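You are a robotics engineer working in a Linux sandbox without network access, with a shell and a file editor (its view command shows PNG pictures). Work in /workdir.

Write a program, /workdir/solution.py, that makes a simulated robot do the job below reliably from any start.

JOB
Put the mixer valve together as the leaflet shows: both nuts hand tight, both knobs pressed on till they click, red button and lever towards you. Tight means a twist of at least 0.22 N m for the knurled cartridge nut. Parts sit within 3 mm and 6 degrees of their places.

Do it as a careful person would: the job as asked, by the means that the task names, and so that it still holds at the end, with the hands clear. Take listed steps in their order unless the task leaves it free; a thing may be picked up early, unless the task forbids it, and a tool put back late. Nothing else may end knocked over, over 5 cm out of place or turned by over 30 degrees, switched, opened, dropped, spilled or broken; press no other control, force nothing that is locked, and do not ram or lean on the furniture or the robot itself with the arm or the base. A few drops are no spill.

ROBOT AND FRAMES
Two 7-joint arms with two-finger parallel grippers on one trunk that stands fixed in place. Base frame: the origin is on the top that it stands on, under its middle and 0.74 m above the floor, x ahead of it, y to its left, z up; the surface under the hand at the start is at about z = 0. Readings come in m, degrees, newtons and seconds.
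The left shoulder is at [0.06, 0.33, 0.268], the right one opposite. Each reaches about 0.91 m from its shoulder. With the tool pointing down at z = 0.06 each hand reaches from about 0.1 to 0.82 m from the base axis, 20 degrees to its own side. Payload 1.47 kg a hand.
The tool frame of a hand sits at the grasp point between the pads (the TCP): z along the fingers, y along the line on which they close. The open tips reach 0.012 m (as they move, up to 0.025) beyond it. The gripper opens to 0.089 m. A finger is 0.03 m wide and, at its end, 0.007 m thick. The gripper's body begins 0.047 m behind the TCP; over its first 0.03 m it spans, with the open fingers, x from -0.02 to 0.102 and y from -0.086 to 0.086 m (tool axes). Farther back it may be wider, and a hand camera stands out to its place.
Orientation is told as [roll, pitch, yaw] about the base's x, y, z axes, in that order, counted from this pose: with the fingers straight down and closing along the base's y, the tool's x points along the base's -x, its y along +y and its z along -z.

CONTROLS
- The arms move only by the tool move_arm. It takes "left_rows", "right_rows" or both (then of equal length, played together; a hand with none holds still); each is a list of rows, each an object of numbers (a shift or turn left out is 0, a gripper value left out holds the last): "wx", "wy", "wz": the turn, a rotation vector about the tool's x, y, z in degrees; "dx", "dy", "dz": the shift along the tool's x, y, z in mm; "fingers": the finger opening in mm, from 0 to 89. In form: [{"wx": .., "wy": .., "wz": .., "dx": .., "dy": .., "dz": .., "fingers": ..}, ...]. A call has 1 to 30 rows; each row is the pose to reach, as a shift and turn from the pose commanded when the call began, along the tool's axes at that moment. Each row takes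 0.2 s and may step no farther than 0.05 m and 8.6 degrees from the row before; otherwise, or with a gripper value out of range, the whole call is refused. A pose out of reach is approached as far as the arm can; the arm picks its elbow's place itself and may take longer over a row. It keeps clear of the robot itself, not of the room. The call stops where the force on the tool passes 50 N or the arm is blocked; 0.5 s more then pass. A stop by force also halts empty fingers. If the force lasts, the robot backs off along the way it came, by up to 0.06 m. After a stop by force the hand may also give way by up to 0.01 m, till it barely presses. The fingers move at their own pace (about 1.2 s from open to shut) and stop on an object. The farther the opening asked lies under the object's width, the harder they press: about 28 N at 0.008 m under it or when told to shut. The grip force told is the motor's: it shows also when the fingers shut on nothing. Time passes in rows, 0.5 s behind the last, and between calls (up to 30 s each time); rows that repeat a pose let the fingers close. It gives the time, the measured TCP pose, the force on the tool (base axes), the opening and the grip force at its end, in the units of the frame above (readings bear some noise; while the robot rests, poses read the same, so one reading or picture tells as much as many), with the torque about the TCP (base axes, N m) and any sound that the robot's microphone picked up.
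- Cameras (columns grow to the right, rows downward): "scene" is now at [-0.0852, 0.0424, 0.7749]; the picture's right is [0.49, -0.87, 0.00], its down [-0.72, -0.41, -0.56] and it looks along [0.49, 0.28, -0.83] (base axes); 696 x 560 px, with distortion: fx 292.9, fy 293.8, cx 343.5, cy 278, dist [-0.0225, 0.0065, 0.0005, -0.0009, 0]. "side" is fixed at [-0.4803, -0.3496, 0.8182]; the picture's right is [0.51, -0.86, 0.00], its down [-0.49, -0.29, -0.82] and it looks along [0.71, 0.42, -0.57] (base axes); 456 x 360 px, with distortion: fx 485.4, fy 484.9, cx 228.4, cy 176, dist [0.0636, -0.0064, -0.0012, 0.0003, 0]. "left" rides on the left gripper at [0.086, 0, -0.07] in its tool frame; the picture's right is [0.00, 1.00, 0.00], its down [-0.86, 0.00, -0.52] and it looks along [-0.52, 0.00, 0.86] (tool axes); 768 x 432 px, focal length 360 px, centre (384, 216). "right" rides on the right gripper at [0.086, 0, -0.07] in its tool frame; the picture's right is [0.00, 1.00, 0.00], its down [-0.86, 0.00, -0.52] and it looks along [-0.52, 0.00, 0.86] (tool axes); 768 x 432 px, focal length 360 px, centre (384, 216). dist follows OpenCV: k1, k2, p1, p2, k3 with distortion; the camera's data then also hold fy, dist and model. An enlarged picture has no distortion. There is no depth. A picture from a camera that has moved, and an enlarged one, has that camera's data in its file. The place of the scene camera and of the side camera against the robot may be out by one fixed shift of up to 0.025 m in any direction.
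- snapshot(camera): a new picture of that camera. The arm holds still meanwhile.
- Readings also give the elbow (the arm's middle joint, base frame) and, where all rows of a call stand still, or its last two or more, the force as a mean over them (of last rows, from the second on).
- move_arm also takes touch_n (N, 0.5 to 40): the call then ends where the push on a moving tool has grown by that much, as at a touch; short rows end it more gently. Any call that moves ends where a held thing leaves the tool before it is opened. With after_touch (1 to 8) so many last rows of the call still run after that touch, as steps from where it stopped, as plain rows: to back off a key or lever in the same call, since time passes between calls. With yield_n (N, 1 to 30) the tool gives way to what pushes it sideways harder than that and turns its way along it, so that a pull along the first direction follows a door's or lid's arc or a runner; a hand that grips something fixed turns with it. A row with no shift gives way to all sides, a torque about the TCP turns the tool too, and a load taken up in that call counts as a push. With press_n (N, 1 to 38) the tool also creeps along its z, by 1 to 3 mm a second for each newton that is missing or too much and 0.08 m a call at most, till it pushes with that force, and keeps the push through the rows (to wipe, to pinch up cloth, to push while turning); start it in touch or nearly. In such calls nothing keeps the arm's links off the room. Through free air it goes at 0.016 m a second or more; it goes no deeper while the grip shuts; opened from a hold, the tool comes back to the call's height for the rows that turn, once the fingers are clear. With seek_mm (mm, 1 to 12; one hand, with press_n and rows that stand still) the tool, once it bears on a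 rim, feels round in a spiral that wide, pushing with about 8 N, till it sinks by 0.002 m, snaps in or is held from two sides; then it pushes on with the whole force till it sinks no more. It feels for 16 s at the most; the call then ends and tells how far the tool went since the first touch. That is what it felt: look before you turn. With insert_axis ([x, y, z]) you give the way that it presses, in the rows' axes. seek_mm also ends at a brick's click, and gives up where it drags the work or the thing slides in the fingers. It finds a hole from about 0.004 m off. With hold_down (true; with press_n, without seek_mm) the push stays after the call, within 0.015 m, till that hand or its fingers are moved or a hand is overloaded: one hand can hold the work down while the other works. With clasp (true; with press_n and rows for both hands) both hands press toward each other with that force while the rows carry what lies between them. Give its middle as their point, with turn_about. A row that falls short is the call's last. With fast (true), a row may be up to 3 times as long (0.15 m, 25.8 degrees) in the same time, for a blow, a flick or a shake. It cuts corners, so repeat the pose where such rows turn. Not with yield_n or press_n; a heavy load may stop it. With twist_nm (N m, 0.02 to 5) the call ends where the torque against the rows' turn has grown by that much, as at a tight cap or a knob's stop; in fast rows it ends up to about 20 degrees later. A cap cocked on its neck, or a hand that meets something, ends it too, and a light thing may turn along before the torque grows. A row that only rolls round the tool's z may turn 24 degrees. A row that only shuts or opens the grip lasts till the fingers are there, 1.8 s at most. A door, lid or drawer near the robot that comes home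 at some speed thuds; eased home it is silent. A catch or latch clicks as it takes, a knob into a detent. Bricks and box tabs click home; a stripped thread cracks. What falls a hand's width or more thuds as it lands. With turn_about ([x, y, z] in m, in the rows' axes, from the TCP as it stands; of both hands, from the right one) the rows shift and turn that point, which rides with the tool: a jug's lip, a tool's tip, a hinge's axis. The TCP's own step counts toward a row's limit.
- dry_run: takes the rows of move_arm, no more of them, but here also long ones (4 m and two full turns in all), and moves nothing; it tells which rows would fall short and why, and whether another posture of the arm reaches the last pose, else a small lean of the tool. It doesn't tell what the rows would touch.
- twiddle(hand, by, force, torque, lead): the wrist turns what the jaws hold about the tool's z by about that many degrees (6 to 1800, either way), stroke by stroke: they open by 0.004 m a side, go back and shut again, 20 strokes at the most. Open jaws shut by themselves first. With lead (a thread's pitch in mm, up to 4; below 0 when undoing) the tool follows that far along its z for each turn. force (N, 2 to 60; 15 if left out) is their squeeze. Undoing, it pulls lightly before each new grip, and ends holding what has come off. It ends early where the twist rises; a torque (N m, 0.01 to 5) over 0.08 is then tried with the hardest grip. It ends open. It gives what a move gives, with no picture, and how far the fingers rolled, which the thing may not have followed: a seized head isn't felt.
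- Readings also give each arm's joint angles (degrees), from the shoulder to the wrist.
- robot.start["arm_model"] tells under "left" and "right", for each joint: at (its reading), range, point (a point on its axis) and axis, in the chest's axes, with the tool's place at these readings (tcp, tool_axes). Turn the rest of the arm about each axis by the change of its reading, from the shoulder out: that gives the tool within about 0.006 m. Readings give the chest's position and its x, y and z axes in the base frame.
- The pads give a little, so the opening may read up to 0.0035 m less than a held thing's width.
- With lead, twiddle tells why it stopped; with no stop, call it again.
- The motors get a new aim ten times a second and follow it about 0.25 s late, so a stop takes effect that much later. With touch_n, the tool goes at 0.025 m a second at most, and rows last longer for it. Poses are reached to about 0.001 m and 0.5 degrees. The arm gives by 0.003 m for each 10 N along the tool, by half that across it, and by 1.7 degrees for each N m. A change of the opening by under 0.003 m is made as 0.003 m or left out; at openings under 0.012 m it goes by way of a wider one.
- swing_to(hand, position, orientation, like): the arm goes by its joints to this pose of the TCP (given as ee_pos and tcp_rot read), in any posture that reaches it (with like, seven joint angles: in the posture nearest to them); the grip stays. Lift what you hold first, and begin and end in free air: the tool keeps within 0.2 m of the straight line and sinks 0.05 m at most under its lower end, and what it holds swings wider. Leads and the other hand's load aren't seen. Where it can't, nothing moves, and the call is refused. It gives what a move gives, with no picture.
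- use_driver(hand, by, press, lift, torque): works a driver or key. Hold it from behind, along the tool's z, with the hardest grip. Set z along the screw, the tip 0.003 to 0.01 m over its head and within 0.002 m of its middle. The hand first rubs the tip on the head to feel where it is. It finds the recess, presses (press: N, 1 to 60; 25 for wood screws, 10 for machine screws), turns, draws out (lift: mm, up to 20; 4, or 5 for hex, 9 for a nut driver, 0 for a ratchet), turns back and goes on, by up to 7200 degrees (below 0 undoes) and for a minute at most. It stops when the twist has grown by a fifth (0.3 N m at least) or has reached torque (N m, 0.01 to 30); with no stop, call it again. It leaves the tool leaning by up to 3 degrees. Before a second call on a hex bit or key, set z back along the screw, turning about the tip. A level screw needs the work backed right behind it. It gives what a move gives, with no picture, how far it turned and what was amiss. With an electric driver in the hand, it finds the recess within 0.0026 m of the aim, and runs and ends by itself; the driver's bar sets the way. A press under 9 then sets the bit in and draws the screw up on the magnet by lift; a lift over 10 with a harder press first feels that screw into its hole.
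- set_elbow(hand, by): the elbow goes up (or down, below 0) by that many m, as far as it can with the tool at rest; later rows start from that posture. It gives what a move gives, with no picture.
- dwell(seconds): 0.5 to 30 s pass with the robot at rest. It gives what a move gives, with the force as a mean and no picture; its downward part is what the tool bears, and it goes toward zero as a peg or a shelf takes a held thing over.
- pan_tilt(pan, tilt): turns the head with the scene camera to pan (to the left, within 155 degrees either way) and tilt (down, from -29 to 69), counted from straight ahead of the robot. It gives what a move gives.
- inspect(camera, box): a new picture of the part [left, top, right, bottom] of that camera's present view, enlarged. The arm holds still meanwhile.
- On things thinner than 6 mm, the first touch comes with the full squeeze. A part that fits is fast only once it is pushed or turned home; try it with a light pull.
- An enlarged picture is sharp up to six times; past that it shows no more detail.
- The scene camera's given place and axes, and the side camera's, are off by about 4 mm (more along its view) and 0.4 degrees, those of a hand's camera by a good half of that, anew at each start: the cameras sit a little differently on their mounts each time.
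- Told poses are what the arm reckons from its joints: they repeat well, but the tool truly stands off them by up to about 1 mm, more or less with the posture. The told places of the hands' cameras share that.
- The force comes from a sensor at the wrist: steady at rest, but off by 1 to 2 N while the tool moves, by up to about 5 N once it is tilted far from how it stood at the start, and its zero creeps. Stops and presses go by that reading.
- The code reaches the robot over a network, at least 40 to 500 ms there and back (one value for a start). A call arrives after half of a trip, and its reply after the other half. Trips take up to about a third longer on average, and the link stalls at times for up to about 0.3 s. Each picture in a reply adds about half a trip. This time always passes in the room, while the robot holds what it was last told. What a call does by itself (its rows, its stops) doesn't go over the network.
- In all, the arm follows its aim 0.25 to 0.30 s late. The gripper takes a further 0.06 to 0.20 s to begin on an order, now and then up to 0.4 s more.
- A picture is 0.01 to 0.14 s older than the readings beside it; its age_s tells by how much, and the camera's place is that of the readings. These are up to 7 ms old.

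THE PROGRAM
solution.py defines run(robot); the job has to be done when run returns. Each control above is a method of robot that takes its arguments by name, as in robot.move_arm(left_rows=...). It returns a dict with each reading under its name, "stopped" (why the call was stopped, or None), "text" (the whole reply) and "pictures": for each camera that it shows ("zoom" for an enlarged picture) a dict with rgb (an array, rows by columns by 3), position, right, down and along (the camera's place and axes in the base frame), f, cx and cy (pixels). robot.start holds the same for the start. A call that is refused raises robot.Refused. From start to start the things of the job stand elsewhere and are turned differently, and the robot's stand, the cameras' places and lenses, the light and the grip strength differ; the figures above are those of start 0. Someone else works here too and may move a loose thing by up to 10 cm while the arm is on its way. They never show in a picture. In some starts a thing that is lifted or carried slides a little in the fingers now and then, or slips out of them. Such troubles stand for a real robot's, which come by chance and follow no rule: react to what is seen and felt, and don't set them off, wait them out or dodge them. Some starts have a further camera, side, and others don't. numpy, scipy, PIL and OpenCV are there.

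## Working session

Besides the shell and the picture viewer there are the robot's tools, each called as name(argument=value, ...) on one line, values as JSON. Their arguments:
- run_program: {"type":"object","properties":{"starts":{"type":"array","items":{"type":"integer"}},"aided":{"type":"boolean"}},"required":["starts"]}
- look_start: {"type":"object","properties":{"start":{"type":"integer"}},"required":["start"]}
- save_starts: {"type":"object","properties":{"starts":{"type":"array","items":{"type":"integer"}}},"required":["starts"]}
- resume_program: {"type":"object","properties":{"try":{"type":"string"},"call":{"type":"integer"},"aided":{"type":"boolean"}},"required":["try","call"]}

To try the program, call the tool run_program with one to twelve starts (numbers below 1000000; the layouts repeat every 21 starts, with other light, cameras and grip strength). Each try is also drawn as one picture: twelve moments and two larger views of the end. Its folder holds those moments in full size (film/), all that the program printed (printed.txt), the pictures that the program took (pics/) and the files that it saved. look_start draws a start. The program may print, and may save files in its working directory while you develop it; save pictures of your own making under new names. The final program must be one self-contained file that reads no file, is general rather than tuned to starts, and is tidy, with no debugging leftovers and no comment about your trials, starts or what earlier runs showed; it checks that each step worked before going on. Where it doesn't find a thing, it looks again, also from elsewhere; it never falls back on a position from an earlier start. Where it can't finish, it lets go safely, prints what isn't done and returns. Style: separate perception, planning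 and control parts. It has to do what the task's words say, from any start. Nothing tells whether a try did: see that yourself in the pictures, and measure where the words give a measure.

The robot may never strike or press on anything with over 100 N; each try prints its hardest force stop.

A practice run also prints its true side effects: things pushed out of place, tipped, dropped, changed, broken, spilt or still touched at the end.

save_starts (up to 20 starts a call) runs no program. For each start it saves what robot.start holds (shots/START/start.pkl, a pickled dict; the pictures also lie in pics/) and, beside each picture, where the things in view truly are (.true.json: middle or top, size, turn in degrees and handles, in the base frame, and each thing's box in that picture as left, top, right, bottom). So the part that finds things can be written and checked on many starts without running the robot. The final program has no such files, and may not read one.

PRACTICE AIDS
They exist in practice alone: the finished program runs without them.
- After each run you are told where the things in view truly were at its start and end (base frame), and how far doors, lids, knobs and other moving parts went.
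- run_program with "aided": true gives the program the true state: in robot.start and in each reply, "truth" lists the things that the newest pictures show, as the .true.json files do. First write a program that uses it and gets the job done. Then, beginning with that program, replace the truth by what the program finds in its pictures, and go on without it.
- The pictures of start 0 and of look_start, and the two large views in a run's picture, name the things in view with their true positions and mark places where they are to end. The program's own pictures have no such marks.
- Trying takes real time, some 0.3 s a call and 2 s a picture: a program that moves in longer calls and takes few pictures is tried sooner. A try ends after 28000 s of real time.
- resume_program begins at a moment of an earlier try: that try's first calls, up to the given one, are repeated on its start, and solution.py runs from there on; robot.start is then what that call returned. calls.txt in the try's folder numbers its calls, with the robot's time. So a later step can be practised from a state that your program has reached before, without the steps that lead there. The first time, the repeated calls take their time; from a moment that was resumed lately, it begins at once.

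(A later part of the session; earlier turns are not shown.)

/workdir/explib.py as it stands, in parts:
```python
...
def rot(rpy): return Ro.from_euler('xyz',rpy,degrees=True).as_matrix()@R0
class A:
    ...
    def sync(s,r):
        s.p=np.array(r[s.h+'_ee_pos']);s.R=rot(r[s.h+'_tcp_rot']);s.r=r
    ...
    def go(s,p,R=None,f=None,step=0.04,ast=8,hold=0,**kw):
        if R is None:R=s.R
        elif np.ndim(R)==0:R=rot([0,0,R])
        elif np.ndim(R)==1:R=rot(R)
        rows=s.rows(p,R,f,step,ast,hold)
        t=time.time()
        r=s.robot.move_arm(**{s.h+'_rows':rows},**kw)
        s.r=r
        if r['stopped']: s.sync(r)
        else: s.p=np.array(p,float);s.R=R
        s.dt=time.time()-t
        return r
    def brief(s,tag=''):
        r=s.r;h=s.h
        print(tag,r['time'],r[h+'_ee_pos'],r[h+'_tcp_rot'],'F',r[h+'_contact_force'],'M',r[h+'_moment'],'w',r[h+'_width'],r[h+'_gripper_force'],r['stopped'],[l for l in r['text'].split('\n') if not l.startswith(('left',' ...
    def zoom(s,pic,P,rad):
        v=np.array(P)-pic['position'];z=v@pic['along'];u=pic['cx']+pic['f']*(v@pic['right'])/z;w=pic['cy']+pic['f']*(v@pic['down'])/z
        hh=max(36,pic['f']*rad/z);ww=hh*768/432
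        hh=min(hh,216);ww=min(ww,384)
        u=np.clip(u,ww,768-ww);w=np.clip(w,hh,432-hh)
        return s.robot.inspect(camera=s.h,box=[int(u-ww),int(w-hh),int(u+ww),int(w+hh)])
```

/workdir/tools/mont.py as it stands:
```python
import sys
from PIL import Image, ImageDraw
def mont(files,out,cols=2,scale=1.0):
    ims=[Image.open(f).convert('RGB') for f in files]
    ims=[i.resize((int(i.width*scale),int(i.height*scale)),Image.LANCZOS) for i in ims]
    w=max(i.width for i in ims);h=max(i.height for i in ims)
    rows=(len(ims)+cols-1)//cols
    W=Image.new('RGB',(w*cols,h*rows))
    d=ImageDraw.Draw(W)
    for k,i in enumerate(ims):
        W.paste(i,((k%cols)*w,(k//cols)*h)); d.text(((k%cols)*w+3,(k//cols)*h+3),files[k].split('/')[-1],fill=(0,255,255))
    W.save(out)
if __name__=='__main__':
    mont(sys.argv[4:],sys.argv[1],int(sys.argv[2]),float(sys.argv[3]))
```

```bash
cd /workdir; cut -c1-200 runs/004_start0/printed.txt | grep -v '^[01]\.[0-9]*$'; ls runs/004_start0/pics | grep png | tr '\n' ' '; python3 tools/mont.py /tmp/a.png 2 1 runs/004_start0/pics/00[3-9]*.png
```

```text
/workdir/runs/004_start0 ['.link', 'solution.py', 'printed.txt', 'pics']
 2.2 [0.1996, -0.1498, 0.3499] [0.1, 0.0, 0.0] F [-0.2, -0.1, 0.2] M [0.02, -0.03, 0.0] w 0.0888 0.1 None []
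2.5737946033477783 [] ['stopped', 'text', 'time', 'left_ee_pos', 'left_tcp_rot', 'left_contact_force', 'left_moment', 'left_width', 'left_gripper_force', 'left_joint angles', 'left_elbow', 'right_ee_p
 5.1 [0.3938, 0.1366, 0.1999] [-0.1, -0.1, -44.8] F [0.0, 0.3, 0.0] M [-0.04, 0.02, -0.01] w 0.0888 0.1 None []
snap 1.8027632236480713 [340.0, -50.0]
4.091121673583984 [ 0.08472843  0.00102368 -0.06934988] [-5.16032975e-01 -6.65192695e-04  8.56504417e-01] [-33.4, -28.0, 57.7, 135.4, 26.5, 63.1, 143.5]
 6.6 [0.3938, 0.1365, 0.1399] [-0.1, 0.0, -44.8] F [0.2, 0.0, -0.1] M [0.0, 0.04, 0.01] w 0.0888 0.0 None []
snap 1.0233595371246338 [340.0, -50.0]
1.9033923149108887 [ 0.08477739  0.00137724 -0.06920251] [-5.16891414e-01 -4.51716912e-04  8.56002092e-01] [-37.7, -21.4, 66.2, 141.0, 25.6, 51.0, 145.5]
 8.9 [0.394, 0.137, 0.1399] [0.0, -0.1, -0.1] F [-0.2, 0.2, 0.0] M [-0.04, -0.03, 0.01] w 0.0888 0.1 None []
snap 1.130040168762207 [360.0, -10.0]
2.4608356952667236 [ 8.38793165e-02  5.33921126e-05 -6.93465026e-02] [-5.15706867e-01 -3.97314189e-04  8.56801383e-01] [-51.0, -40.1, 75.8, 138.9, 45.1, 61.7, 175.2]
 10.2 [0.3942, 0.1372, 0.1394] [0.1, 0.0, 12.0] F [-0.2, 0.0, -0.4] M [0.02, -0.01, 0.01] w 0.0888 0.2 None []
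snap 1.7070746421813965 [360.0, 0.0]
1.6285221576690674 [ 0.08410456 -0.00019939 -0.06950045] [-5.14783082e-01  1.09219634e-04  8.57401497e-01] [-59.3, -63.4, 76.0, 136.4, 61.7, 79.9, 175.6]
 13.7 [0.3941, 0.1374, 0.1606] [0.1, 0.1, -78.2] F [0.0, 0.0, 0.0] M [0.01, 0.0, 0.01] w 0.0888 0.1 None []
snap 1.2509629726409912 [300.0, -90.0]
4.001919746398926 [ 0.08514864  0.00143635 -0.06914909] [-0.5167852  -0.00197924  0.85609719] [-51.7, -45.6, 73.0, 136.8, 47.1, 68.4, 94.8]
 16.0 [0.394, 0.137, 0.1398] [-0.2, -0.1, -123.2] F [-0.1, 0.0, -0.1] M [0.01, 0.0, 0.01] w 0.0888 0.1 None []
snap 1.7380104064941406 [250.0, -130.0]
2.387726068496704 [ 0.08640025  0.00158037 -0.06915684] [-5.17471753e-01 -7.58573255e-04  8.55712323e-01] [-49.1, -35.2, 75.0, 139.2, 40.7, 58.8, 55.4]
 18.3 [0.3936, 0.1369, 0.14] [0.1, -0.1, -168.3] F [-0.2, 0.0, 0.1] M [-0.01, -0.02, 0.0] w 0.0888 0.1 None []
snap 1.1946909427642822 [210.0, -180.0]
3.403224468231201 [ 0.08734779  0.00036299 -0.06905203] [-5.18986126e-01  2.99116242e-04  8.54808927e-01] [-42.3, -25.6, 70.1, 140.5, 30.8, 53.1, 17.8]
{'stopped': None, 'text': 'left hand would fall short: row 1 (row 1: the arm is stretched; short by 0.523 m and 0.0 degrees; no clear posture reaches the last pose from here)', 'left hand would fall s
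000_left.png 000_right.png 000_scene.png 000_side.png 004_left.png 005_zoom.png 006_zoom.png 008_left.png 009_zoom.png 010_zoom.png 012_left.png 013_zoom.png 014_zoom.png 017_left.png 018_zoom.png 019_zoom.png 021_left.png 022_zoom.png 023_zoom.png 026_left.png 027_zoom.png 028_zoom.png 030_left.png 031_zoom.png 032_zoom.png 
```

View /tmp/a.png

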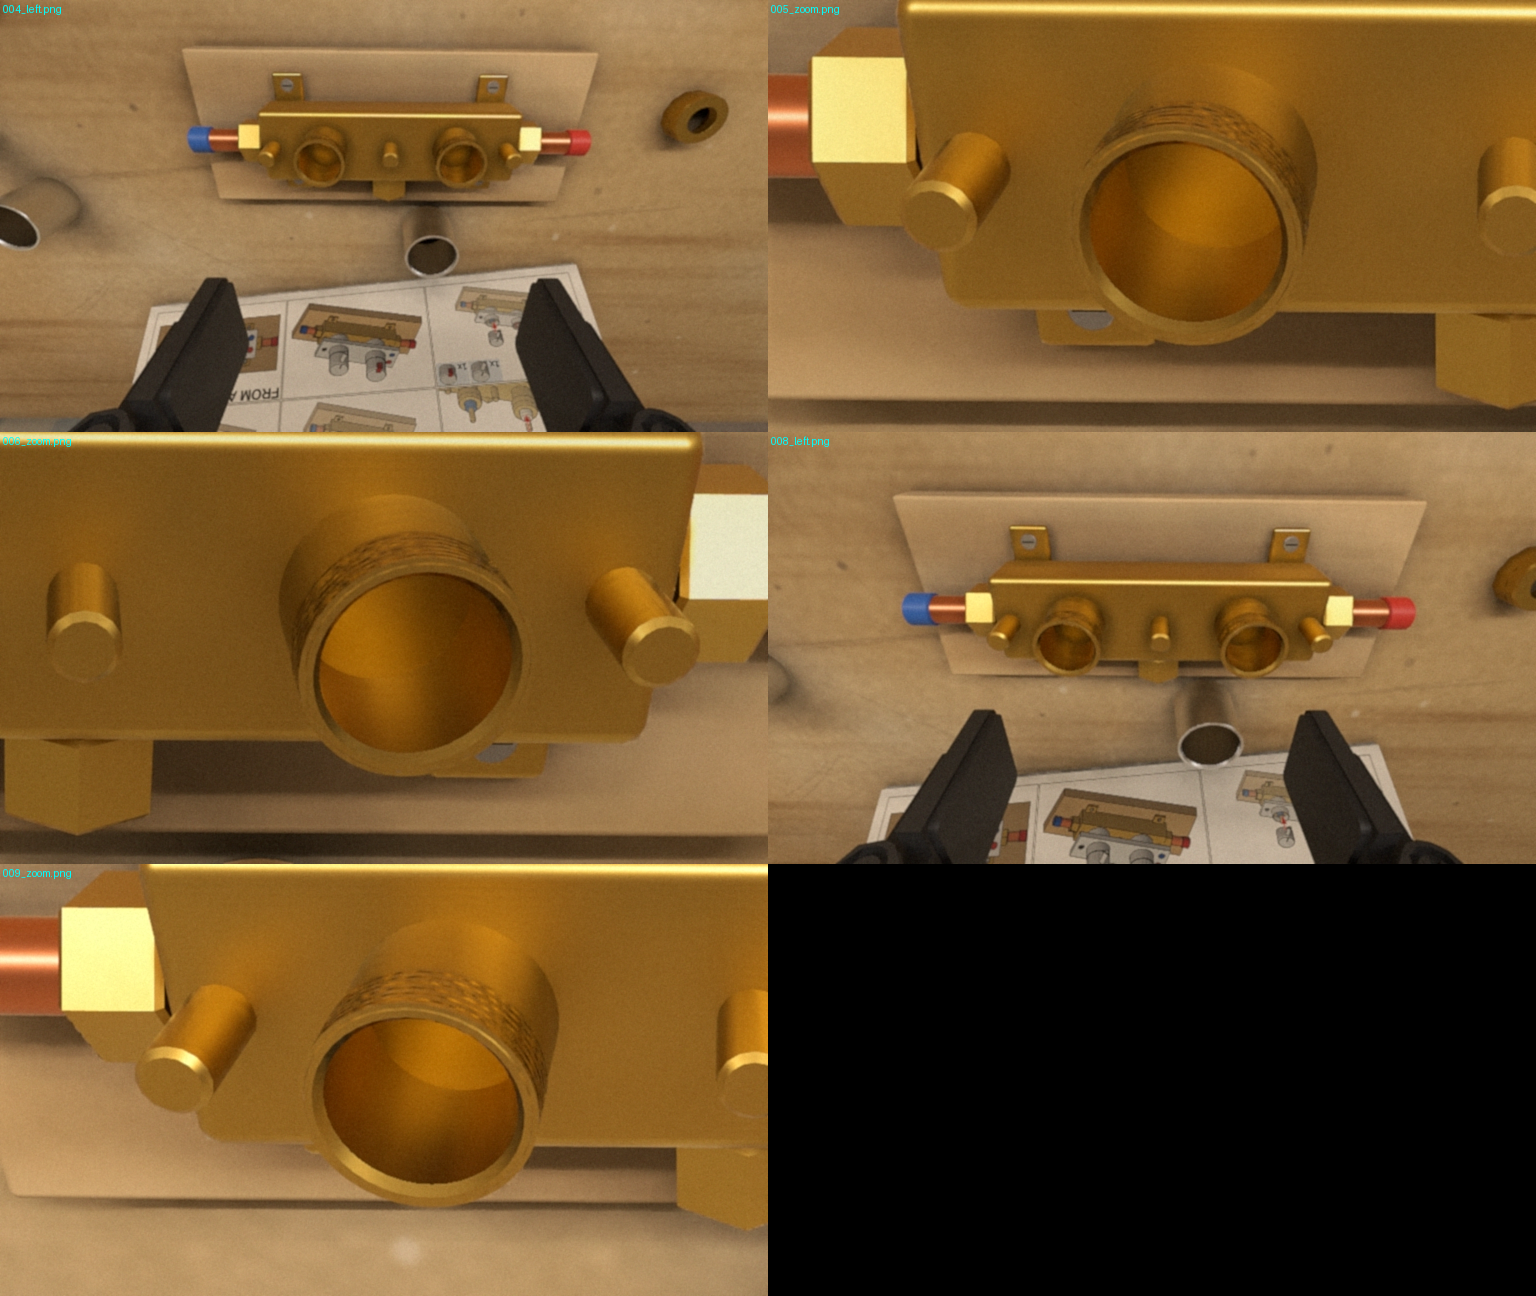

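```bash
cd /workdir; python3 - <<'E'
s=open('explib.py').read()
s=s.replace("if r['stopped']: s.sync(r)","if r['stopped'] or np.linalg.norm(np.array(r[s.h+'_ee_pos'])-p)>0.012 or Ro.from_matrix(rot(r[s.h+'_tcp_rot']).T@R).magnitude()>0.05: s.sync(r)")
s+='''    def pic(s):
        return s.robot.snapshot(camera=s.h)['pictures'][s.h]
    def fake(s):
        p=np.array(s.r[s.h+'_ee_pos']);R=rot(s.r[s.h+'_tcp_rot'])
        return dict(position=p+R@[0.086,0,-0.07],right=R@[0,1,0],down=R@[-0.856,0,-0.517],along=R@[-0.517,0,0.856],f=360,cx=384,cy=216)
    def look(s,P,rad): return s.zoom(s.fake(),P,rad)
'''
open('explib.py','w').write(s)
E
cat > solution.py <<'E'
import sys,os,time
sys.path.insert(0,'/workdir')
import numpy as np
from explib import *
def run(robot):
    L=A(robot,'left');Rr=A(robot,'right')
    Rr.go([0.2,-0.15,0.35])
    def views(a,name,c,h,rad,yaws,extra=0.05):
        for yaw,pitch in yaws:
            R=rot([0,0,yaw])@Ro.from_euler('y',pitch,degrees=True).as_matrix()
            p=np.array([c[0],c[1],h/2])-R[:,2]*(h/2+extra)
            if pitch: p[2]+=0.02
            a.go(p,R,hold=1);a.brief(name)
            a.look([c[0],c[1],h/2],rad)
    L.go([0.55,0.4,0.25],-40)
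    views(L,'ring',[0.605,0.391],0.009,0.02,[(-30,0),(-110,0),(-180,0)],0.09)
    L.go(L.p+[0,0,0.05],-180)
    views(L,'blue',[0.705,0.399],0.063,0.03,[(-180,0),(-100,0),(-20,0),(-20,30)])
    L.go(L.p+[0,0,0.05],-20)
    views(L,'tknob',[0.51,0.475],0.03,0.03,[(-20,0),(-20,30),(-90,0),(-170,0)])
    L.go(L.p+[0,0,0.05],-170)
    views(L,'nut',[0.545,0.307],0.016,0.022,[(-170,0),(-90,0),(-20,0)])
    L.go(L.p+[0,0,0.05],-20)
    views(L,'plate',[0.355,0.444],0.009,0.06,[(-20,0),(-116,0),(-180,0)],0.08)
    L.go(L.p+[0,0,0.05],-180)
    views(L,'lever',[0.237,0.354],0.029,0.045,[(-180,0),(-230,0),(-130,0)])
    L.go([0.35,0.45,0.3],-130)
    Rr.go([0.2,-0.1,0.2],70)
    views(Rr,'white',[0.178,-0.085],0.063,0.03,[(80,0),(150,0),(220,0)])
    views(Rr,'sleeve',[0.241,-0.106],0.045,0.033,[(220,0),(150,0),(80,0)],0.07)
    robot.snapshot(camera='side');robot.snapshot(camera='scene')
E
```

```text
(no output)
```

run_program(starts=[0], aided=true)

```text
start 0: the program ran to its end; ended at 76 s after 63 calls; force stops 0; side effects: pressed on boxroom wall with the arm or base; picture: runs/005_start0/film.png
truly, at the start (base frame, m): white thermostatic cartridge middle [0.178, -0.085, 0.031], turned 144.0 degrees; chrome sleeve middle [0.485, 0.102, 0.023], turned -135.0 degrees; blue flow cartridge middle [0.705, 0.399, 0.031], turned 117.0 degrees; chrome sleeve middle [0.241, -0.106, 0.023], turned -159.0 degrees; red stop ring middle [0.605, 0.391, 0.005], turned -111.0 degrees; chrome face plate middle [0.355, 0.444, 0.005], turned -26.0 degrees; knurled cartridge nut middle [0.545, 0.307, 0.008], turned -95.0 degrees; temperature knob middle [0.51, 0.475, 0.015], turned 154.0 degrees; knurled cartridge nut middle [0.134, 0.019, 0.008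], turned 37.0 degrees; lever knob middle [0.237, 0.354, 0.015], turned -168.0 degrees; leaflet middle [0.563, -0.05, 0.133], turned -127.0 degrees
truly, at the end (base frame, m): white thermostatic cartridge middle [0.178, -0.085, 0.031], turned 144.0 degrees; chrome sleeve middle [0.485, 0.102, 0.023], turned -135.0 degrees; blue flow cartridge middle [0.705, 0.399, 0.031], turned 117.0 degrees; chrome sleeve middle [0.241, -0.106, 0.023], turned -159.0 degrees; red stop ring middle [0.605, 0.391, 0.005], turned -111.0 degrees; chrome face plate middle [0.355, 0.444, 0.005], turned -26.0 degrees; knurled cartridge nut middle [0.545, 0.307, 0.008], turned -95.0 degrees; temperature knob middle [0.51, 0.475, 0.015], turned 154.0 degrees; knurled cartridge nut middle [0.134, 0.019, 0.008], turned 37.0 degrees; lever knob middle [0.237, 0.354, 0.015], turned -168.0 degrees; leaflet middle [0.563, -0.05, 0.133], turned -127.0 degrees
-0.1] M [0.01, -0.03, 0.0] w 0.0888 0.0 None []
white 67.8 [0.1907, -0.073, 0.1246] [0.1, -1.5, 95.0] F [4.3, -0.3, -0.1] M [-0.06, 0.41, -0.04] w 0.0888 0.0 stopped in row 5 (right hand): the arm was blocked (forearm on something outside); the commanded pose is now the measured one ['the right forearm leant on something, up to 579 N', 'hardest press of base, trunk or arm so far: 579 N', 'stops so far: 1', 'stopped in row 5 (right hand): the arm was blocked (forearm on something outside); the commanded pose is now the measured one']
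white 69.8 [0.1969, -0.075, 0.1221] [-0.7, -0.7, 96.3] F [1.9, -1.8, 1.0] M [0.18, 0.18, -0.02] w 0.0888 0.2 stopped in row 2 (right hand): the arm was blocked (forearm on something outside); the commanded pose is now the measured one ['the right forearm leant on something, up to 210 N', 'hardest press of base, trunk or arm so far: 579 N', 'stops so far: 2', 'stopped in row 2 (right hand): the arm was blocked (forearm on something outside); the commanded pose is now the measured one']
sleeve 71.8 [0.1922, -0.0681, 0.1217] [-1.1, -0.2, 96.8] F [-0.1, 0.0, -0.1] M [-0.01, -0.02, 0.0] w 0.0888 0.1 stopped in row 2 (right hand): the arm was blocked (forearm on something outside); the commanded pose is now the measured one ['the right forearm leant on something, up to 86 N', 'hardest press of base, trunk or arm so far: 579 N', 'stops so far: 3', 'stopped in row 2 (right hand): the arm was blocked (forearm on something outside); the commanded pose is now the measured one']
sleeve 73.9 [0.1895, -0.0596, 0.1241] [-1.6, 0.0, 99.0] F [0.1, -0.3, 0.0] M [0.04, 0.0, 0.0] w 0.0888 0.1 stopped in row 2 (right hand): the arm was blocked (forearm on something outside); the commanded pose is now the measured one ['the right forearm leant on something, up to 141 N', 'hardest press of base, trunk or arm so far: 579 N', 'stops so far: 4', 'stopped in row 2 (right hand): the arm was blocked (forearm on something outside); the commanded pose is now the measured one']
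sleeve 76.0 [0.2038, -0.0717, 0.1226] [-1.2, -0.4, 93.7] F [0.6, -0.9, -1.2] M [0.11, 0.05, 0.0] w 0.0888 0.1 stopped in row 3 (right hand): the arm was blocked (forearm on something outside); the commanded pose is now the measured one ['the right forearm leant on something, up to 103 N', 'hardest press of base, trunk or arm so far: 579 N', 'stops so far: 5', 'stopped in row 3 (right hand): the arm was blocked (forearm on something outside); the commanded pose is now the measured one']
```

```bash
cd /workdir; cut -c1-110 runs/005_start0/printed.txt; ls runs/005_start0/pics | grep png | tr '\n' ' '; ls runs/005_start0/film;  python3 tools/mont.py /tmp/a.png 3 0.8 runs/005_start0/film/0[89]*.png runs/005_start0/film/1*.png runs/005_start0/pics/06*_s*.png
```

```text
ring 5.9 [0.6053, 0.3907, 0.0989] [0.1, 0.2, -29.8] F [0.1, -0.2, -0.1] M [0.03, 0.0, 0.01] w 0.0888 0.0 None 
ring 8.8 [0.6047, 0.3914, 0.0986] [0.2, 0.2, -110.0] F [-0.1, 0.1, 0.3] M [-0.02, -0.02, 0.01] w 0.0888 0.0 No
ring 11.5 [0.6053, 0.3915, 0.0998] [0.1, 0.2, -180.0] F [0.1, -0.2, 0.0] M [0.02, 0.03, 0.01] w 0.0888 0.0 Non
blue 14.0 [0.7052, 0.3993, 0.1134] [0.2, 0.1, -179.9] F [0.1, 0.2, -0.3] M [-0.03, 0.01, 0.01] w 0.0888 0.0 No
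blue 16.9 [0.7051, 0.3992, 0.1137] [0.1, 0.0, -100.1] F [0.2, -0.1, 0.0] M [0.0, 0.04, 0.0] w 0.0888 0.0 None 
blue 20.0 [0.705, 0.3989, 0.1138] [0.0, -0.2, -19.8] F [0.2, -0.2, -0.4] M [0.03, 0.04, 0.0] w 0.0888 0.0 None
blue 21.2 [0.7212, 0.3926, 0.1166] [-0.2, 12.4, -20.0] F [0.0, -0.3, -0.8] M [0.04, 0.03, 0.0] w 0.0888 0.1 No
tknob 24.7 [0.5101, 0.4758, 0.0821] [0.3, 0.4, -20.0] F [0.1, -0.1, -0.1] M [0.01, 0.02, 0.0] w 0.0888 0.0 Non
tknob 26.4 [0.54, 0.4649, 0.0924] [0.2, 30.3, -19.7] F [0.2, -0.1, 0.2] M [0.0, 0.02, 0.02] w 0.0888 0.1 None 
tknob 29.3 [0.5099, 0.4755, 0.0815] [0.1, 0.6, -90.1] F [0.1, -0.5, 0.2] M [0.07, 0.01, 0.01] w 0.0888 0.0 Non
tknob 32.4 [0.5099, 0.4764, 0.0814] [-0.2, 0.1, -170.1] F [-0.2, -0.2, 0.1] M [0.02, -0.04, 0.01] w 0.0888 0.1
nut 35.3 [0.5451, 0.3076, 0.0667] [-0.3, -0.1, -170.0] F [0.0, 0.3, 0.2] M [-0.06, 0.0, 0.0] w 0.0888 0.1 None
nut 38.4 [0.545, 0.308, 0.0666] [-0.2, 0.0, -89.9] F [0.0, -0.1, -0.1] M [0.01, 0.01, 0.01] w 0.0888 0.1 None 
nut 41.1 [0.5445, 0.3083, 0.0666] [0.2, 0.2, -20.0] F [0.0, -0.2, 0.0] M [0.03, 0.0, 0.01] w 0.0888 0.0 None [
plate 44.2 [0.3545, 0.4449, 0.0903] [0.2, 0.2, -20.0] F [0.4, -0.3, -0.2] M [0.05, 0.06, 0.0] w 0.0888 0.0 Non
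plate 47.7 [0.355, 0.4448, 0.0906] [-0.2, 0.4, -116.0] F [0.1, -0.1, 0.1] M [0.01, 0.02, 0.0] w 0.0888 0.0 Non
plate 50.2 [0.3548, 0.4453, 0.0903] [-0.5, 0.0, 179.7] F [0.1, -0.1, 0.0] M [0.02, 0.02, 0.01] w 0.0888 0.0 No
lever 53.5 [0.2367, 0.3549, 0.0802] [-0.2, -0.1, 179.8] F [0.1, -0.1, -0.1] M [0.02, 0.03, 0.02] w 0.0888 0.1 
lever 55.8 [0.2368, 0.3551, 0.0798] [-0.3, -0.3, 130.0] F [0.1, 0.1, -0.1] M [-0.02, 0.01, 0.01] w 0.0888 0.0 
lever 59.3 [0.2372, 0.3553, 0.0801] [-0.2, 0.0, -130.0] F [0.1, 0.0, -0.4] M [-0.01, 0.02, 0.02] w 0.0888 0.1 
white 65.2 [0.1778, -0.0854, 0.1131] [0.0, 0.0, 80.0] F [-0.2, -0.1, -0.1] M [0.01, -0.03, 0.0] w 0.0888 0.0 N
white 67.8 [0.1907, -0.073, 0.1246] [0.1, -1.5, 95.0] F [4.3, -0.3, -0.1] M [-0.06, 0.41, -0.04] w 0.0888 0.0 
white 69.8 [0.1969, -0.075, 0.1221] [-0.7, -0.7, 96.3] F [1.9, -1.8, 1.0] M [0.18, 0.18, -0.02] w 0.0888 0.2 s
sleeve 71.8 [0.1922, -0.0681, 0.1217] [-1.1, -0.2, 96.8] F [-0.1, 0.0, -0.1] M [-0.01, -0.02, 0.0] w 0.0888 0.
sleeve 73.9 [0.1895, -0.0596, 0.1241] [-1.6, 0.0, 99.0] F [0.1, -0.3, 0.0] M [0.04, 0.0, 0.0] w 0.0888 0.1 sto
sleeve 76.0 [0.2038, -0.0717, 0.1226] [-1.2, -0.4, 93.7] F [0.6, -0.9, -1.2] M [0.11, 0.05, 0.0] w 0.0888 0.1 
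000_left.png 000_right.png 000_scene.png 000_side.png 005_zoom.png 007_zoom.png 010_zoom.png 013_zoom.png 016_zoom.png 018_zoom.png 020_zoom.png 024_zoom.png 026_zoom.png 029_zoom.png 031_zoom.png 035_zoom.png 037_zoom.png 040_zoom.png 043_zoom.png 046_zoom.png 048_zoom.png 052_zoom.png 054_zoom.png 057_zoom.png 062_zoom.png 064_zoom.png 066_zoom.png 069_zoom.png 071_zoom.png 073_zoom.png 074_side.png 075_scene.png 00_0s.png
01_6s.png
02_17s.png
03_23s.png
04_29s.png
05_35s.png
06_48s.png
07_53s.png
08_59s.png
09_65s.png
10_76s.png
11_76s.pngTraceback (most recent call last):
  File "/workdir/tools/mont.py", line 14, in <module>
    mont(sys.argv[4:],sys.argv[1],int(sys.argv[2]),float(sys.argv[3]))
    ~~~~^^^^^^^^^^^^^^^^^^^^^^^^^^^^^^^^^^^^^^^^^^^^^^^^^^^^^^^^^^^^^^
  File "/workdir/tools/mont.py", line 4, in mont
    ims=[Image.open(f).convert('RGB') for f in files]
         ~~~~~~~~~~^^^
    fp = builtins.open(filename, "rb")
FileNotFoundError: [Errno 2] No such file or directory: 'runs/005_start0/pics/06*_s*.png'
```

View /tmp/a.png

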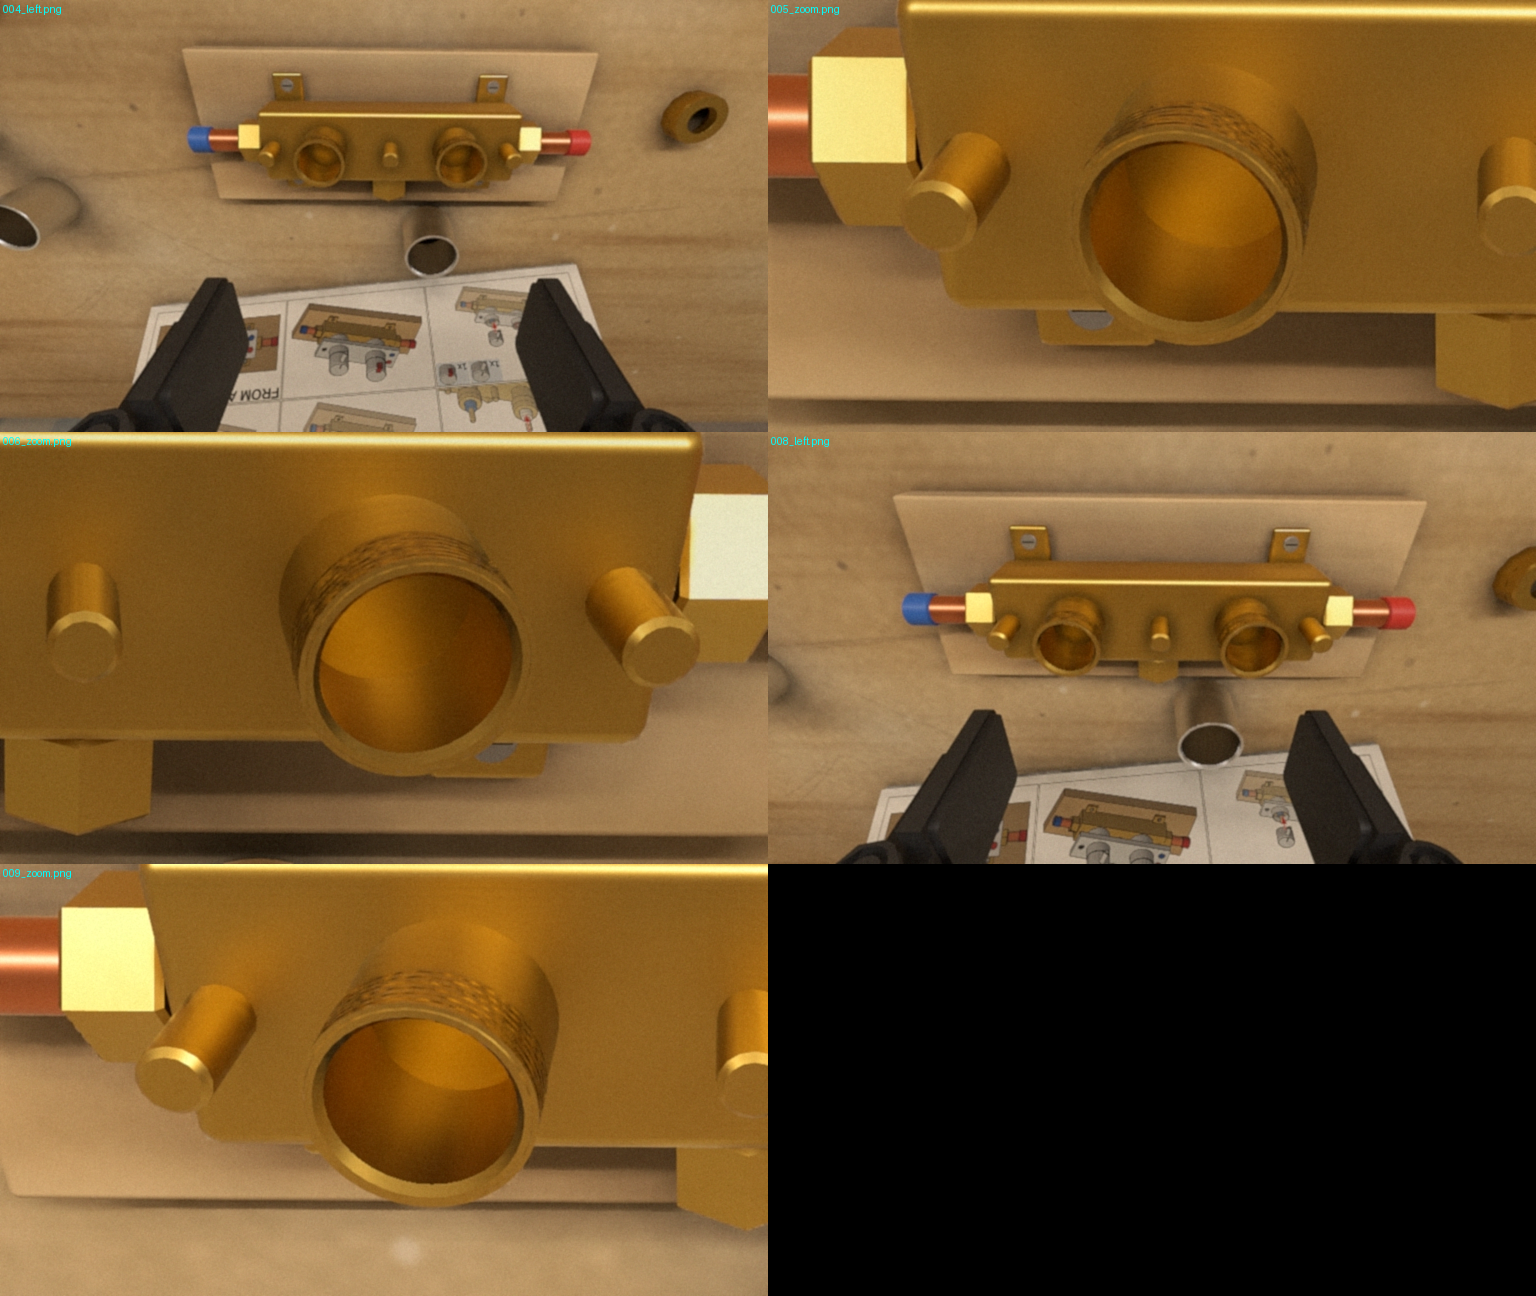

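```bash
cd /workdir; P=runs/005_start0/pics; python3 tools/mont.py /tmp/a.png 2 0.8 $P/074_side.png $P/075_scene.png; python3 tools/mont.py /tmp/b.png 3 0.75 $P/0{05,13,20,24,26,35,43,48,52,57,62,69}_zoom.png
```

```text
(no output)
```

View /tmp/a.png

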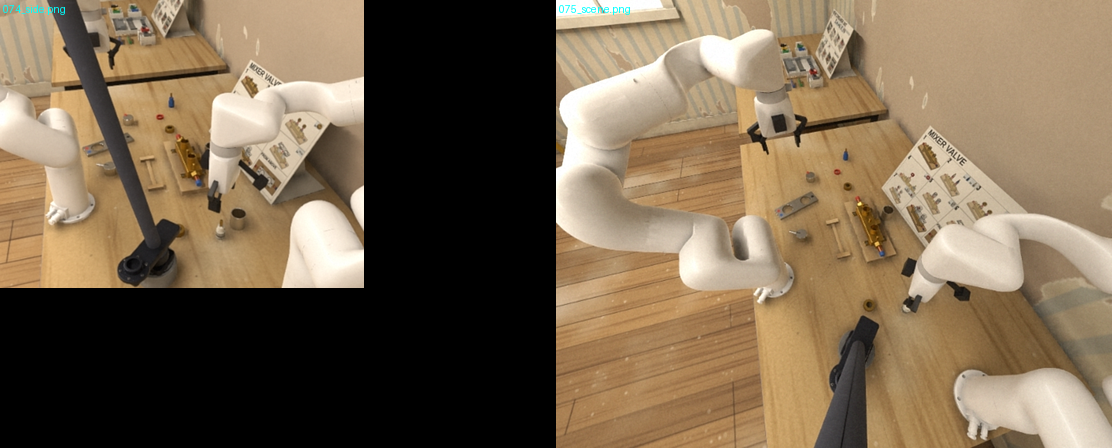

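View /tmp/b.png

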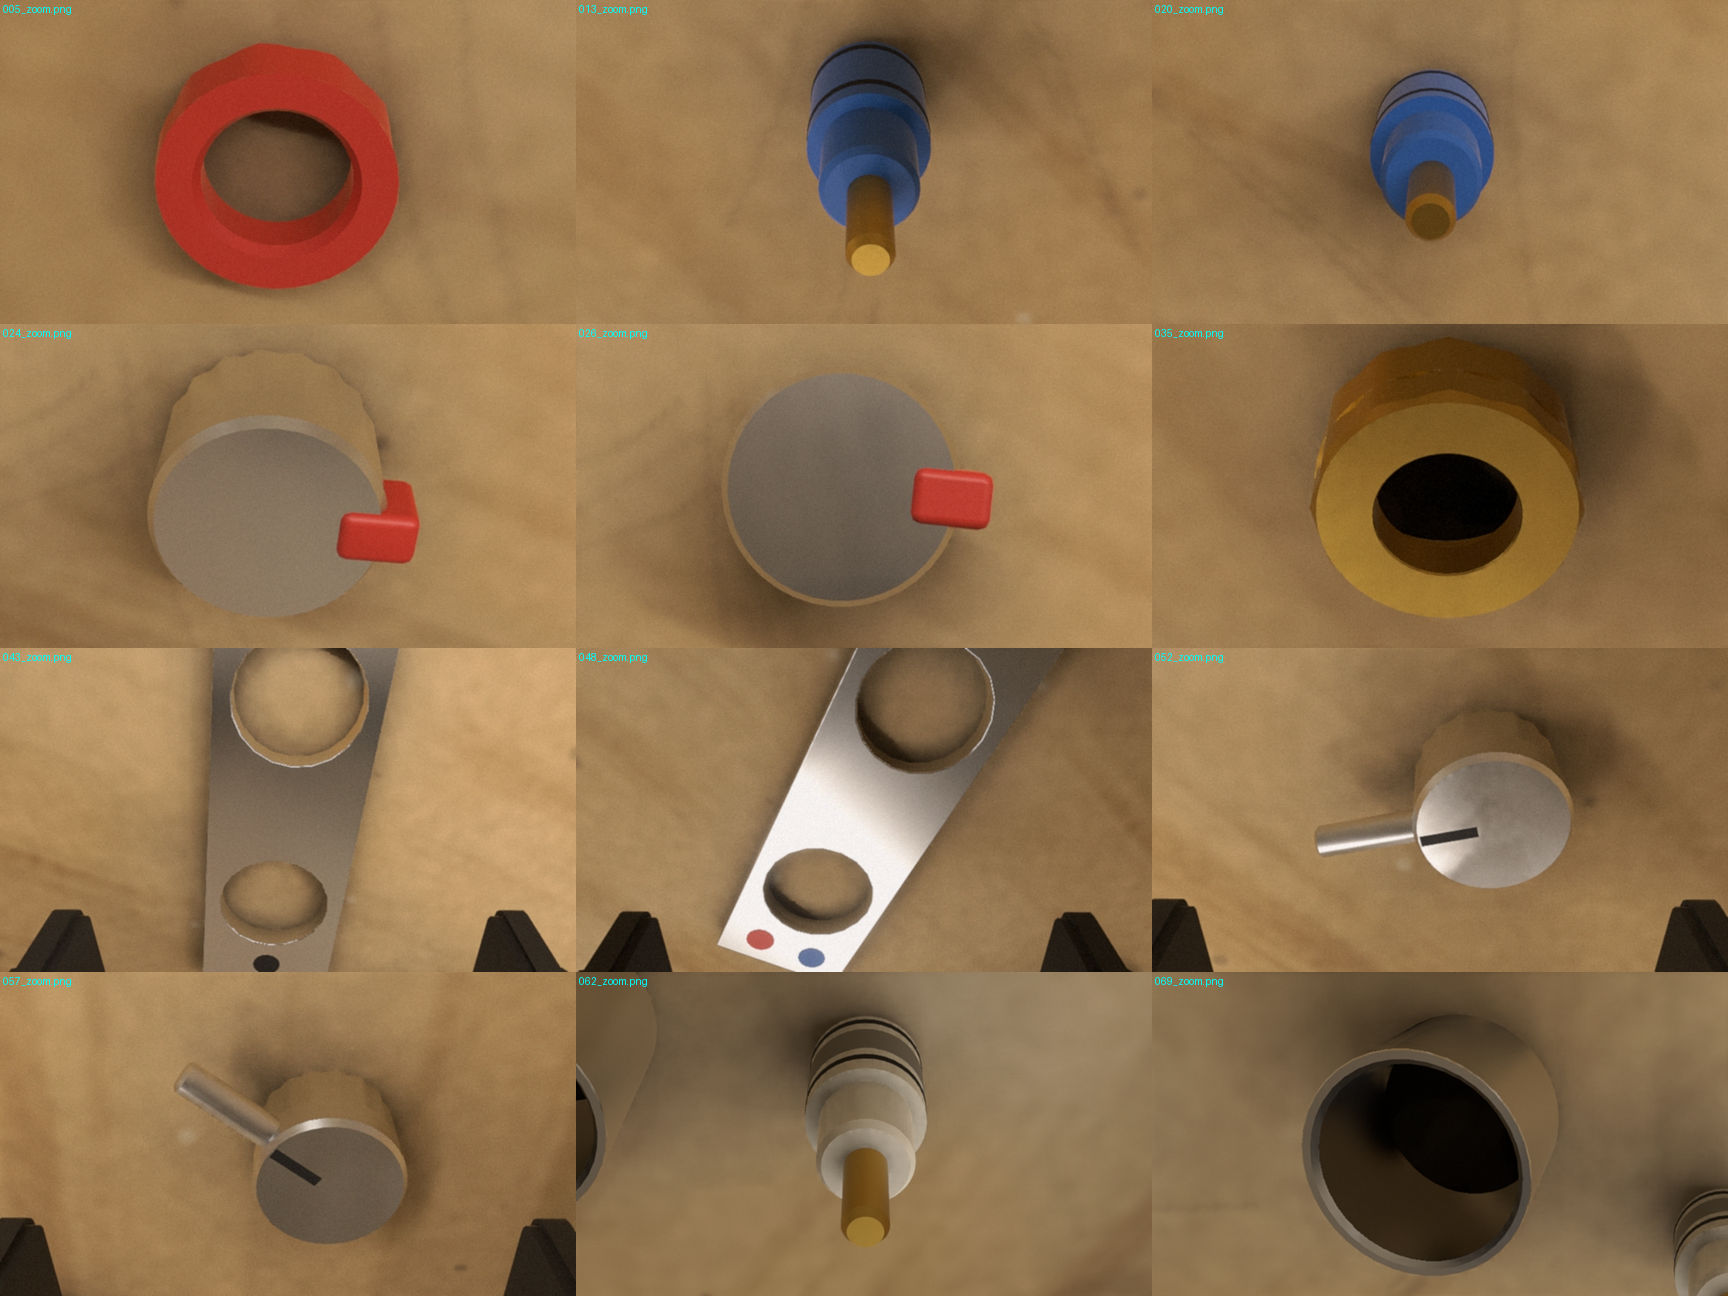

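```bash
cd /workdir; cat > tools/meas.py <<'E'
"""dev tool: fit geometric parameters to edges in several pictures"""
import json, numpy as np, cv2
from scipy.spatial.transform import Rotation as Ro
from scipy.optimize import least_squares
np.set_printoptions(precision=2,suppress=True,linewidth=200)
def T(xyz=(0,0,0),rv=(0,0,0)):
    M=np.eye(4);M[:3,:3]=Ro.from_rotvec(np.radians(rv)).as_matrix();M[:3,3]=xyz;return M
def ap(M,P): return P@M[:3,:3].T+M[:3,3]
class V:
    def __init__(s,f):
        j=json.load(open(f.replace('.png','.json')));s.name=f
        s.rgb=cv2.imread(f)[:,:,::-1].copy();s.f=j['f'];s.fy=j.get('fy',s.f);s.c=np.array([j['cx'],j['cy']])
        R=np.array([j['right'],j['down'],j['along']]).T;u,_,v=np.linalg.svd(R)
        s.M=np.eye(4);s.M[:3,:3]=u@v;s.M[:3,3]=np.array(j['position'])*1000
        s.im=cv2.GaussianBlur(np.log(s.rgb.astype(np.float32)+20),(0,0),1.0)
        s.dist=j.get('dist')
    def proj(s,P,M=None):
        Q=ap(np.linalg.inv(s.M if M is None else M),P);return Q[:,:2]/Q[:,2:]*[s.f,s.fy]+s.c
    def hit(s,uv,z,M=None):
        M=s.M if M is None else M
        x=(np.array(uv,float)-s.c)/[s.f,s.fy]
        if s.dist: x=cv2.undistortPoints(x.reshape(1,1,2),np.eye(3),np.array(s.dist,float)).ravel()
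        d=M[:3,:3]@np.r_[x,1];return M[:3,3]+d*(z-M[2,3])/d[2]
def circle(r,z,x=0,y=0,n=72):
    a=np.arange(n)*2*np.pi/n
    return np.c_[x+r*np.cos(a),y+r*np.sin(a),np.full(n,z)],np.c_[-np.sin(a),np.cos(a),0*a]
def seg(a,b,n=12):
    a=np.array(a,float);b=np.array(b,float);t=(np.arange(n)+.5)/n
    return a+t[:,None]*(b-a),np.tile((b-a)/np.linalg.norm(b-a),(n,1))
def sil(r,z0,z1,eye,x=0,y=0,n=8):
    d=eye[:2]-[x,y];D=np.linalg.norm(d);a=np.arctan2(d[1],d[0]);b=np.arccos(min(r/D,1))
    o=[seg([x+r*np.cos(t),y+r*np.sin(t),z0],[x+r*np.cos(t),y+r*np.sin(t),z1],n) for t in (a+b,a-b)]
    return np.vstack([o[0][0],o[1][0]]),np.vstack([o[0][1],o[1][1]])
def visible(P,eye,solids,m=0.25):
    d=eye-P;d/=np.linalg.norm(d,axis=1)[:,None]
    Q=P[:,None]+d[:,None]*np.r_[np.arange(.5,10,.5),np.arange(10,70,1.)][None,:,None];hid=np.zeros(Q.shape[:2],bool)
    for s in solids:
        if s[0]=='t':
            _,ri,ro,z0,z1,x,y=s;r=np.hypot(Q[...,0]-x,Q[...,1]-y)
            hid|=(r<ro-m)&((r>ri+m)|(ri==0))&(Q[...,2]>z0+m)&(Q[...,2]<z1-m)
        else:
            hid|=((Q>np.array(s[1])+m)&(Q<np.array(s[2])-m)).all(-1)
    return ~hid.any(1)
def search(v,uv,nrm,w,thr=0.008):
    o=np.arange(-w-1,w+1.01,.5);tg=np.c_[-nrm[:,1],nrm[:,0]]
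    pr=0
    for t in (-2,0,2):
        g=(uv[:,None]+o[None,:,None]*nrm[:,None]+t*tg[:,None]-.5).astype(np.float32)
        pr=pr+cv2.remap(v.im,g[...,0],g[...,1],cv2.INTER_LINEAR,borderMode=cv2.BORDER_REPLICATE)/3
    g=np.linalg.norm(pr[:,2:]-pr[:,:-2],axis=2);o=o[1:-1]
    pk=(g[:,1:-1]>=g[:,2:])&(g[:,1:-1]>g[:,:-2])
    sc=pk*g[:,1:-1]*np.exp(-.5*(o[1:-1]/w*1.2)**2);k=sc.argmax(1)+1;i=np.arange(len(k))
    a,b,c=g[i,k-1],g[i,k],g[i,k+1];off=o[k]+.25*(a-c)/np.minimum(a-2*b+c,-1e-9)
    return off,np.where(sc.max(1)>0,b,0)
def fit(views,model,par,free,pose,ws=(12,8,5,3,3),prior={},verbose=True):
    """model(par,eye)->(dict name->(P,Tn), solids); pose(par,i)->(camera pose, part pose)"""
    par=dict(par)
    for w in ws:
        obs=[]
        for i,v in enumerate(views):
            C,M=pose(par,i);eye=ap(np.linalg.inv(M),C[:3,3][None])[0];E,S=model(par,eye)
            P=np.vstack([e[0] for e in E.values()]);Tn=np.vstack([e[1] for e in E.values()]);nm=np.concatenate([[k]*len(e[0]) for k,e in E.items()])
            uv=v.proj(ap(M,P),C);t=v.proj(ap(M,P+Tn*.1),C)-uv;t/=np.linalg.norm(t,axis=1)[:,None];n=np.c_[t[:,1],-t[:,0]]
            ok=visible(P,eye,S)&(uv>4).all(1)&(uv<np.array(v.rgb.shape[1::-1])-4).all(1)
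            off,g=search(v,uv,n,w);good=ok&(g>0.012)
            obs.append((good,uv+off[:,None]*n,n,np.minimum(g/0.04,1),eye,nm,ok,uv))
        def res(x):
            p=dict(par);p.update(zip(free,x));out=[]
            for i,(v,(ok,q,n,wt,eye,nm,_,_)) in enumerate(zip(views,obs)):
                C,M=pose(p,i);E,_=model(p,eye);P=np.vstack([e[0] for e in E.values()])
                out.append((((v.proj(ap(M,P),C)-q)*n).sum(1)*wt)[ok])
            out.append([(p[k]-m)/s for k,(m,s) in prior.items()])
            return np.concatenate(out)
        r=least_squares(res,[par[k] for k in free],loss='soft_l1' if w>4 else 'cauchy',f_scale=w/4,x_scale='jac',max_nfev=12)
        par.update(zip(free,r.x))
    if verbose: print('med res',np.median(abs(r.fun)),{k:round(float(par[k]),2) for k in free})
    return par,obs
def draw(views,obs,out,cols=2,scale=1):
    ims=[]
    for v,(good,q,n,wt,eye,nm,ok,uv) in zip(views,obs):
        im=v.rgb[:,:,::-1].copy()
        for a,g,o,b in zip(uv,good,ok,q):
            if o: cv2.circle(im,tuple(((a-.5)*16).astype(int)),16,(0,255,0) if g and np.linalg.norm(a-b)<1.5 else (255,0,255),-1,cv2.LINE_AA,4)
        ims.append(cv2.resize(im,None,fx=scale,fy=scale,interpolation=cv2.INTER_AREA))
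    while len(ims)%cols: ims.append(ims[0]*0)
    cv2.imwrite(out,np.vstack([np.hstack(ims[i:i+cols]) for i in range(0,len(ims),cols)]))
E
cat > /tmp/v0.py <<'E'
import sys;sys.path.insert(0,'tools')
from meas import *
P='runs/004_start0/pics/'
a=V(P+'004_left.png');b=V(P+'008_left.png')
def tri(p,q):
    best=min(np.arange(-10,100,.25),key=lambda z:np.linalg.norm(a.hit(p,z)-b.hit(q,z)));return (a.hit(p,best)+b.hit(q,best))/2
pts={'bore_b':((320,163),(298,216)),'bore_r':((461,163),(483,216)),'post_b':((268,159),(230,210)),'post_m':((391,160),(392,210)),'post_r':((515,160),(554,210)),
'screw_b':((287,86),(260,110)),'screw_r':((493,87),(523,112)),'board_fb':((183,49),(126,63)),'board_fr':((598,54),(658,70)),'board_bb':((221,198),(182,241)),'board_br':((556,201),(594,245)),'body_fb':((261,114),(223,148)),'body_fr':((521,116),(561,151)),'cap_b':((200,139),(151,176)),'cap_r':((579,142),(630,180))}
X={k:tri(*v) for k,v in pts.items()}
c=(X['bore_b']+X['bore_r'])/2;d=X['bore_b']-X['bore_r'];yaw=np.degrees(np.arctan2(d[1],d[0]));print(c,yaw)
M=T([c[0],c[1],0],[0,0,yaw])
for k,v in X.items(): print(k,ap(np.linalg.inv(M),v[None])[0])
E
python3 /tmp/v0.py
```

```text
[395.66 141.12  71.75] -135.53918863034966
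bore_b [41.37  0.   73.  ]
bore_r [-41.37  -0.    70.5 ]
post_b [72.48 -0.69 69.75]
post_m [-0.3   0.61 65.5 ]
post_r [-75.48  -0.06  64.5 ]
screw_b [ 69.18 -31.88  18.75]
screw_r [-66.18 -34.73  26.  ]
board_fb [136.11 -52.78  11.75]
board_fr [-133.09  -54.1    16.25]
board_bb [131.82  52.52  20.25]
board_br [-133.5    52.66   18.  ]
body_fb [ 80.79 -20.41  45.  ]
body_fr [-81.02 -21.45  45.  ]
cap_b [130.21   1.47  30.75]
cap_r [-129.05   -0.92   32.5 ]
```

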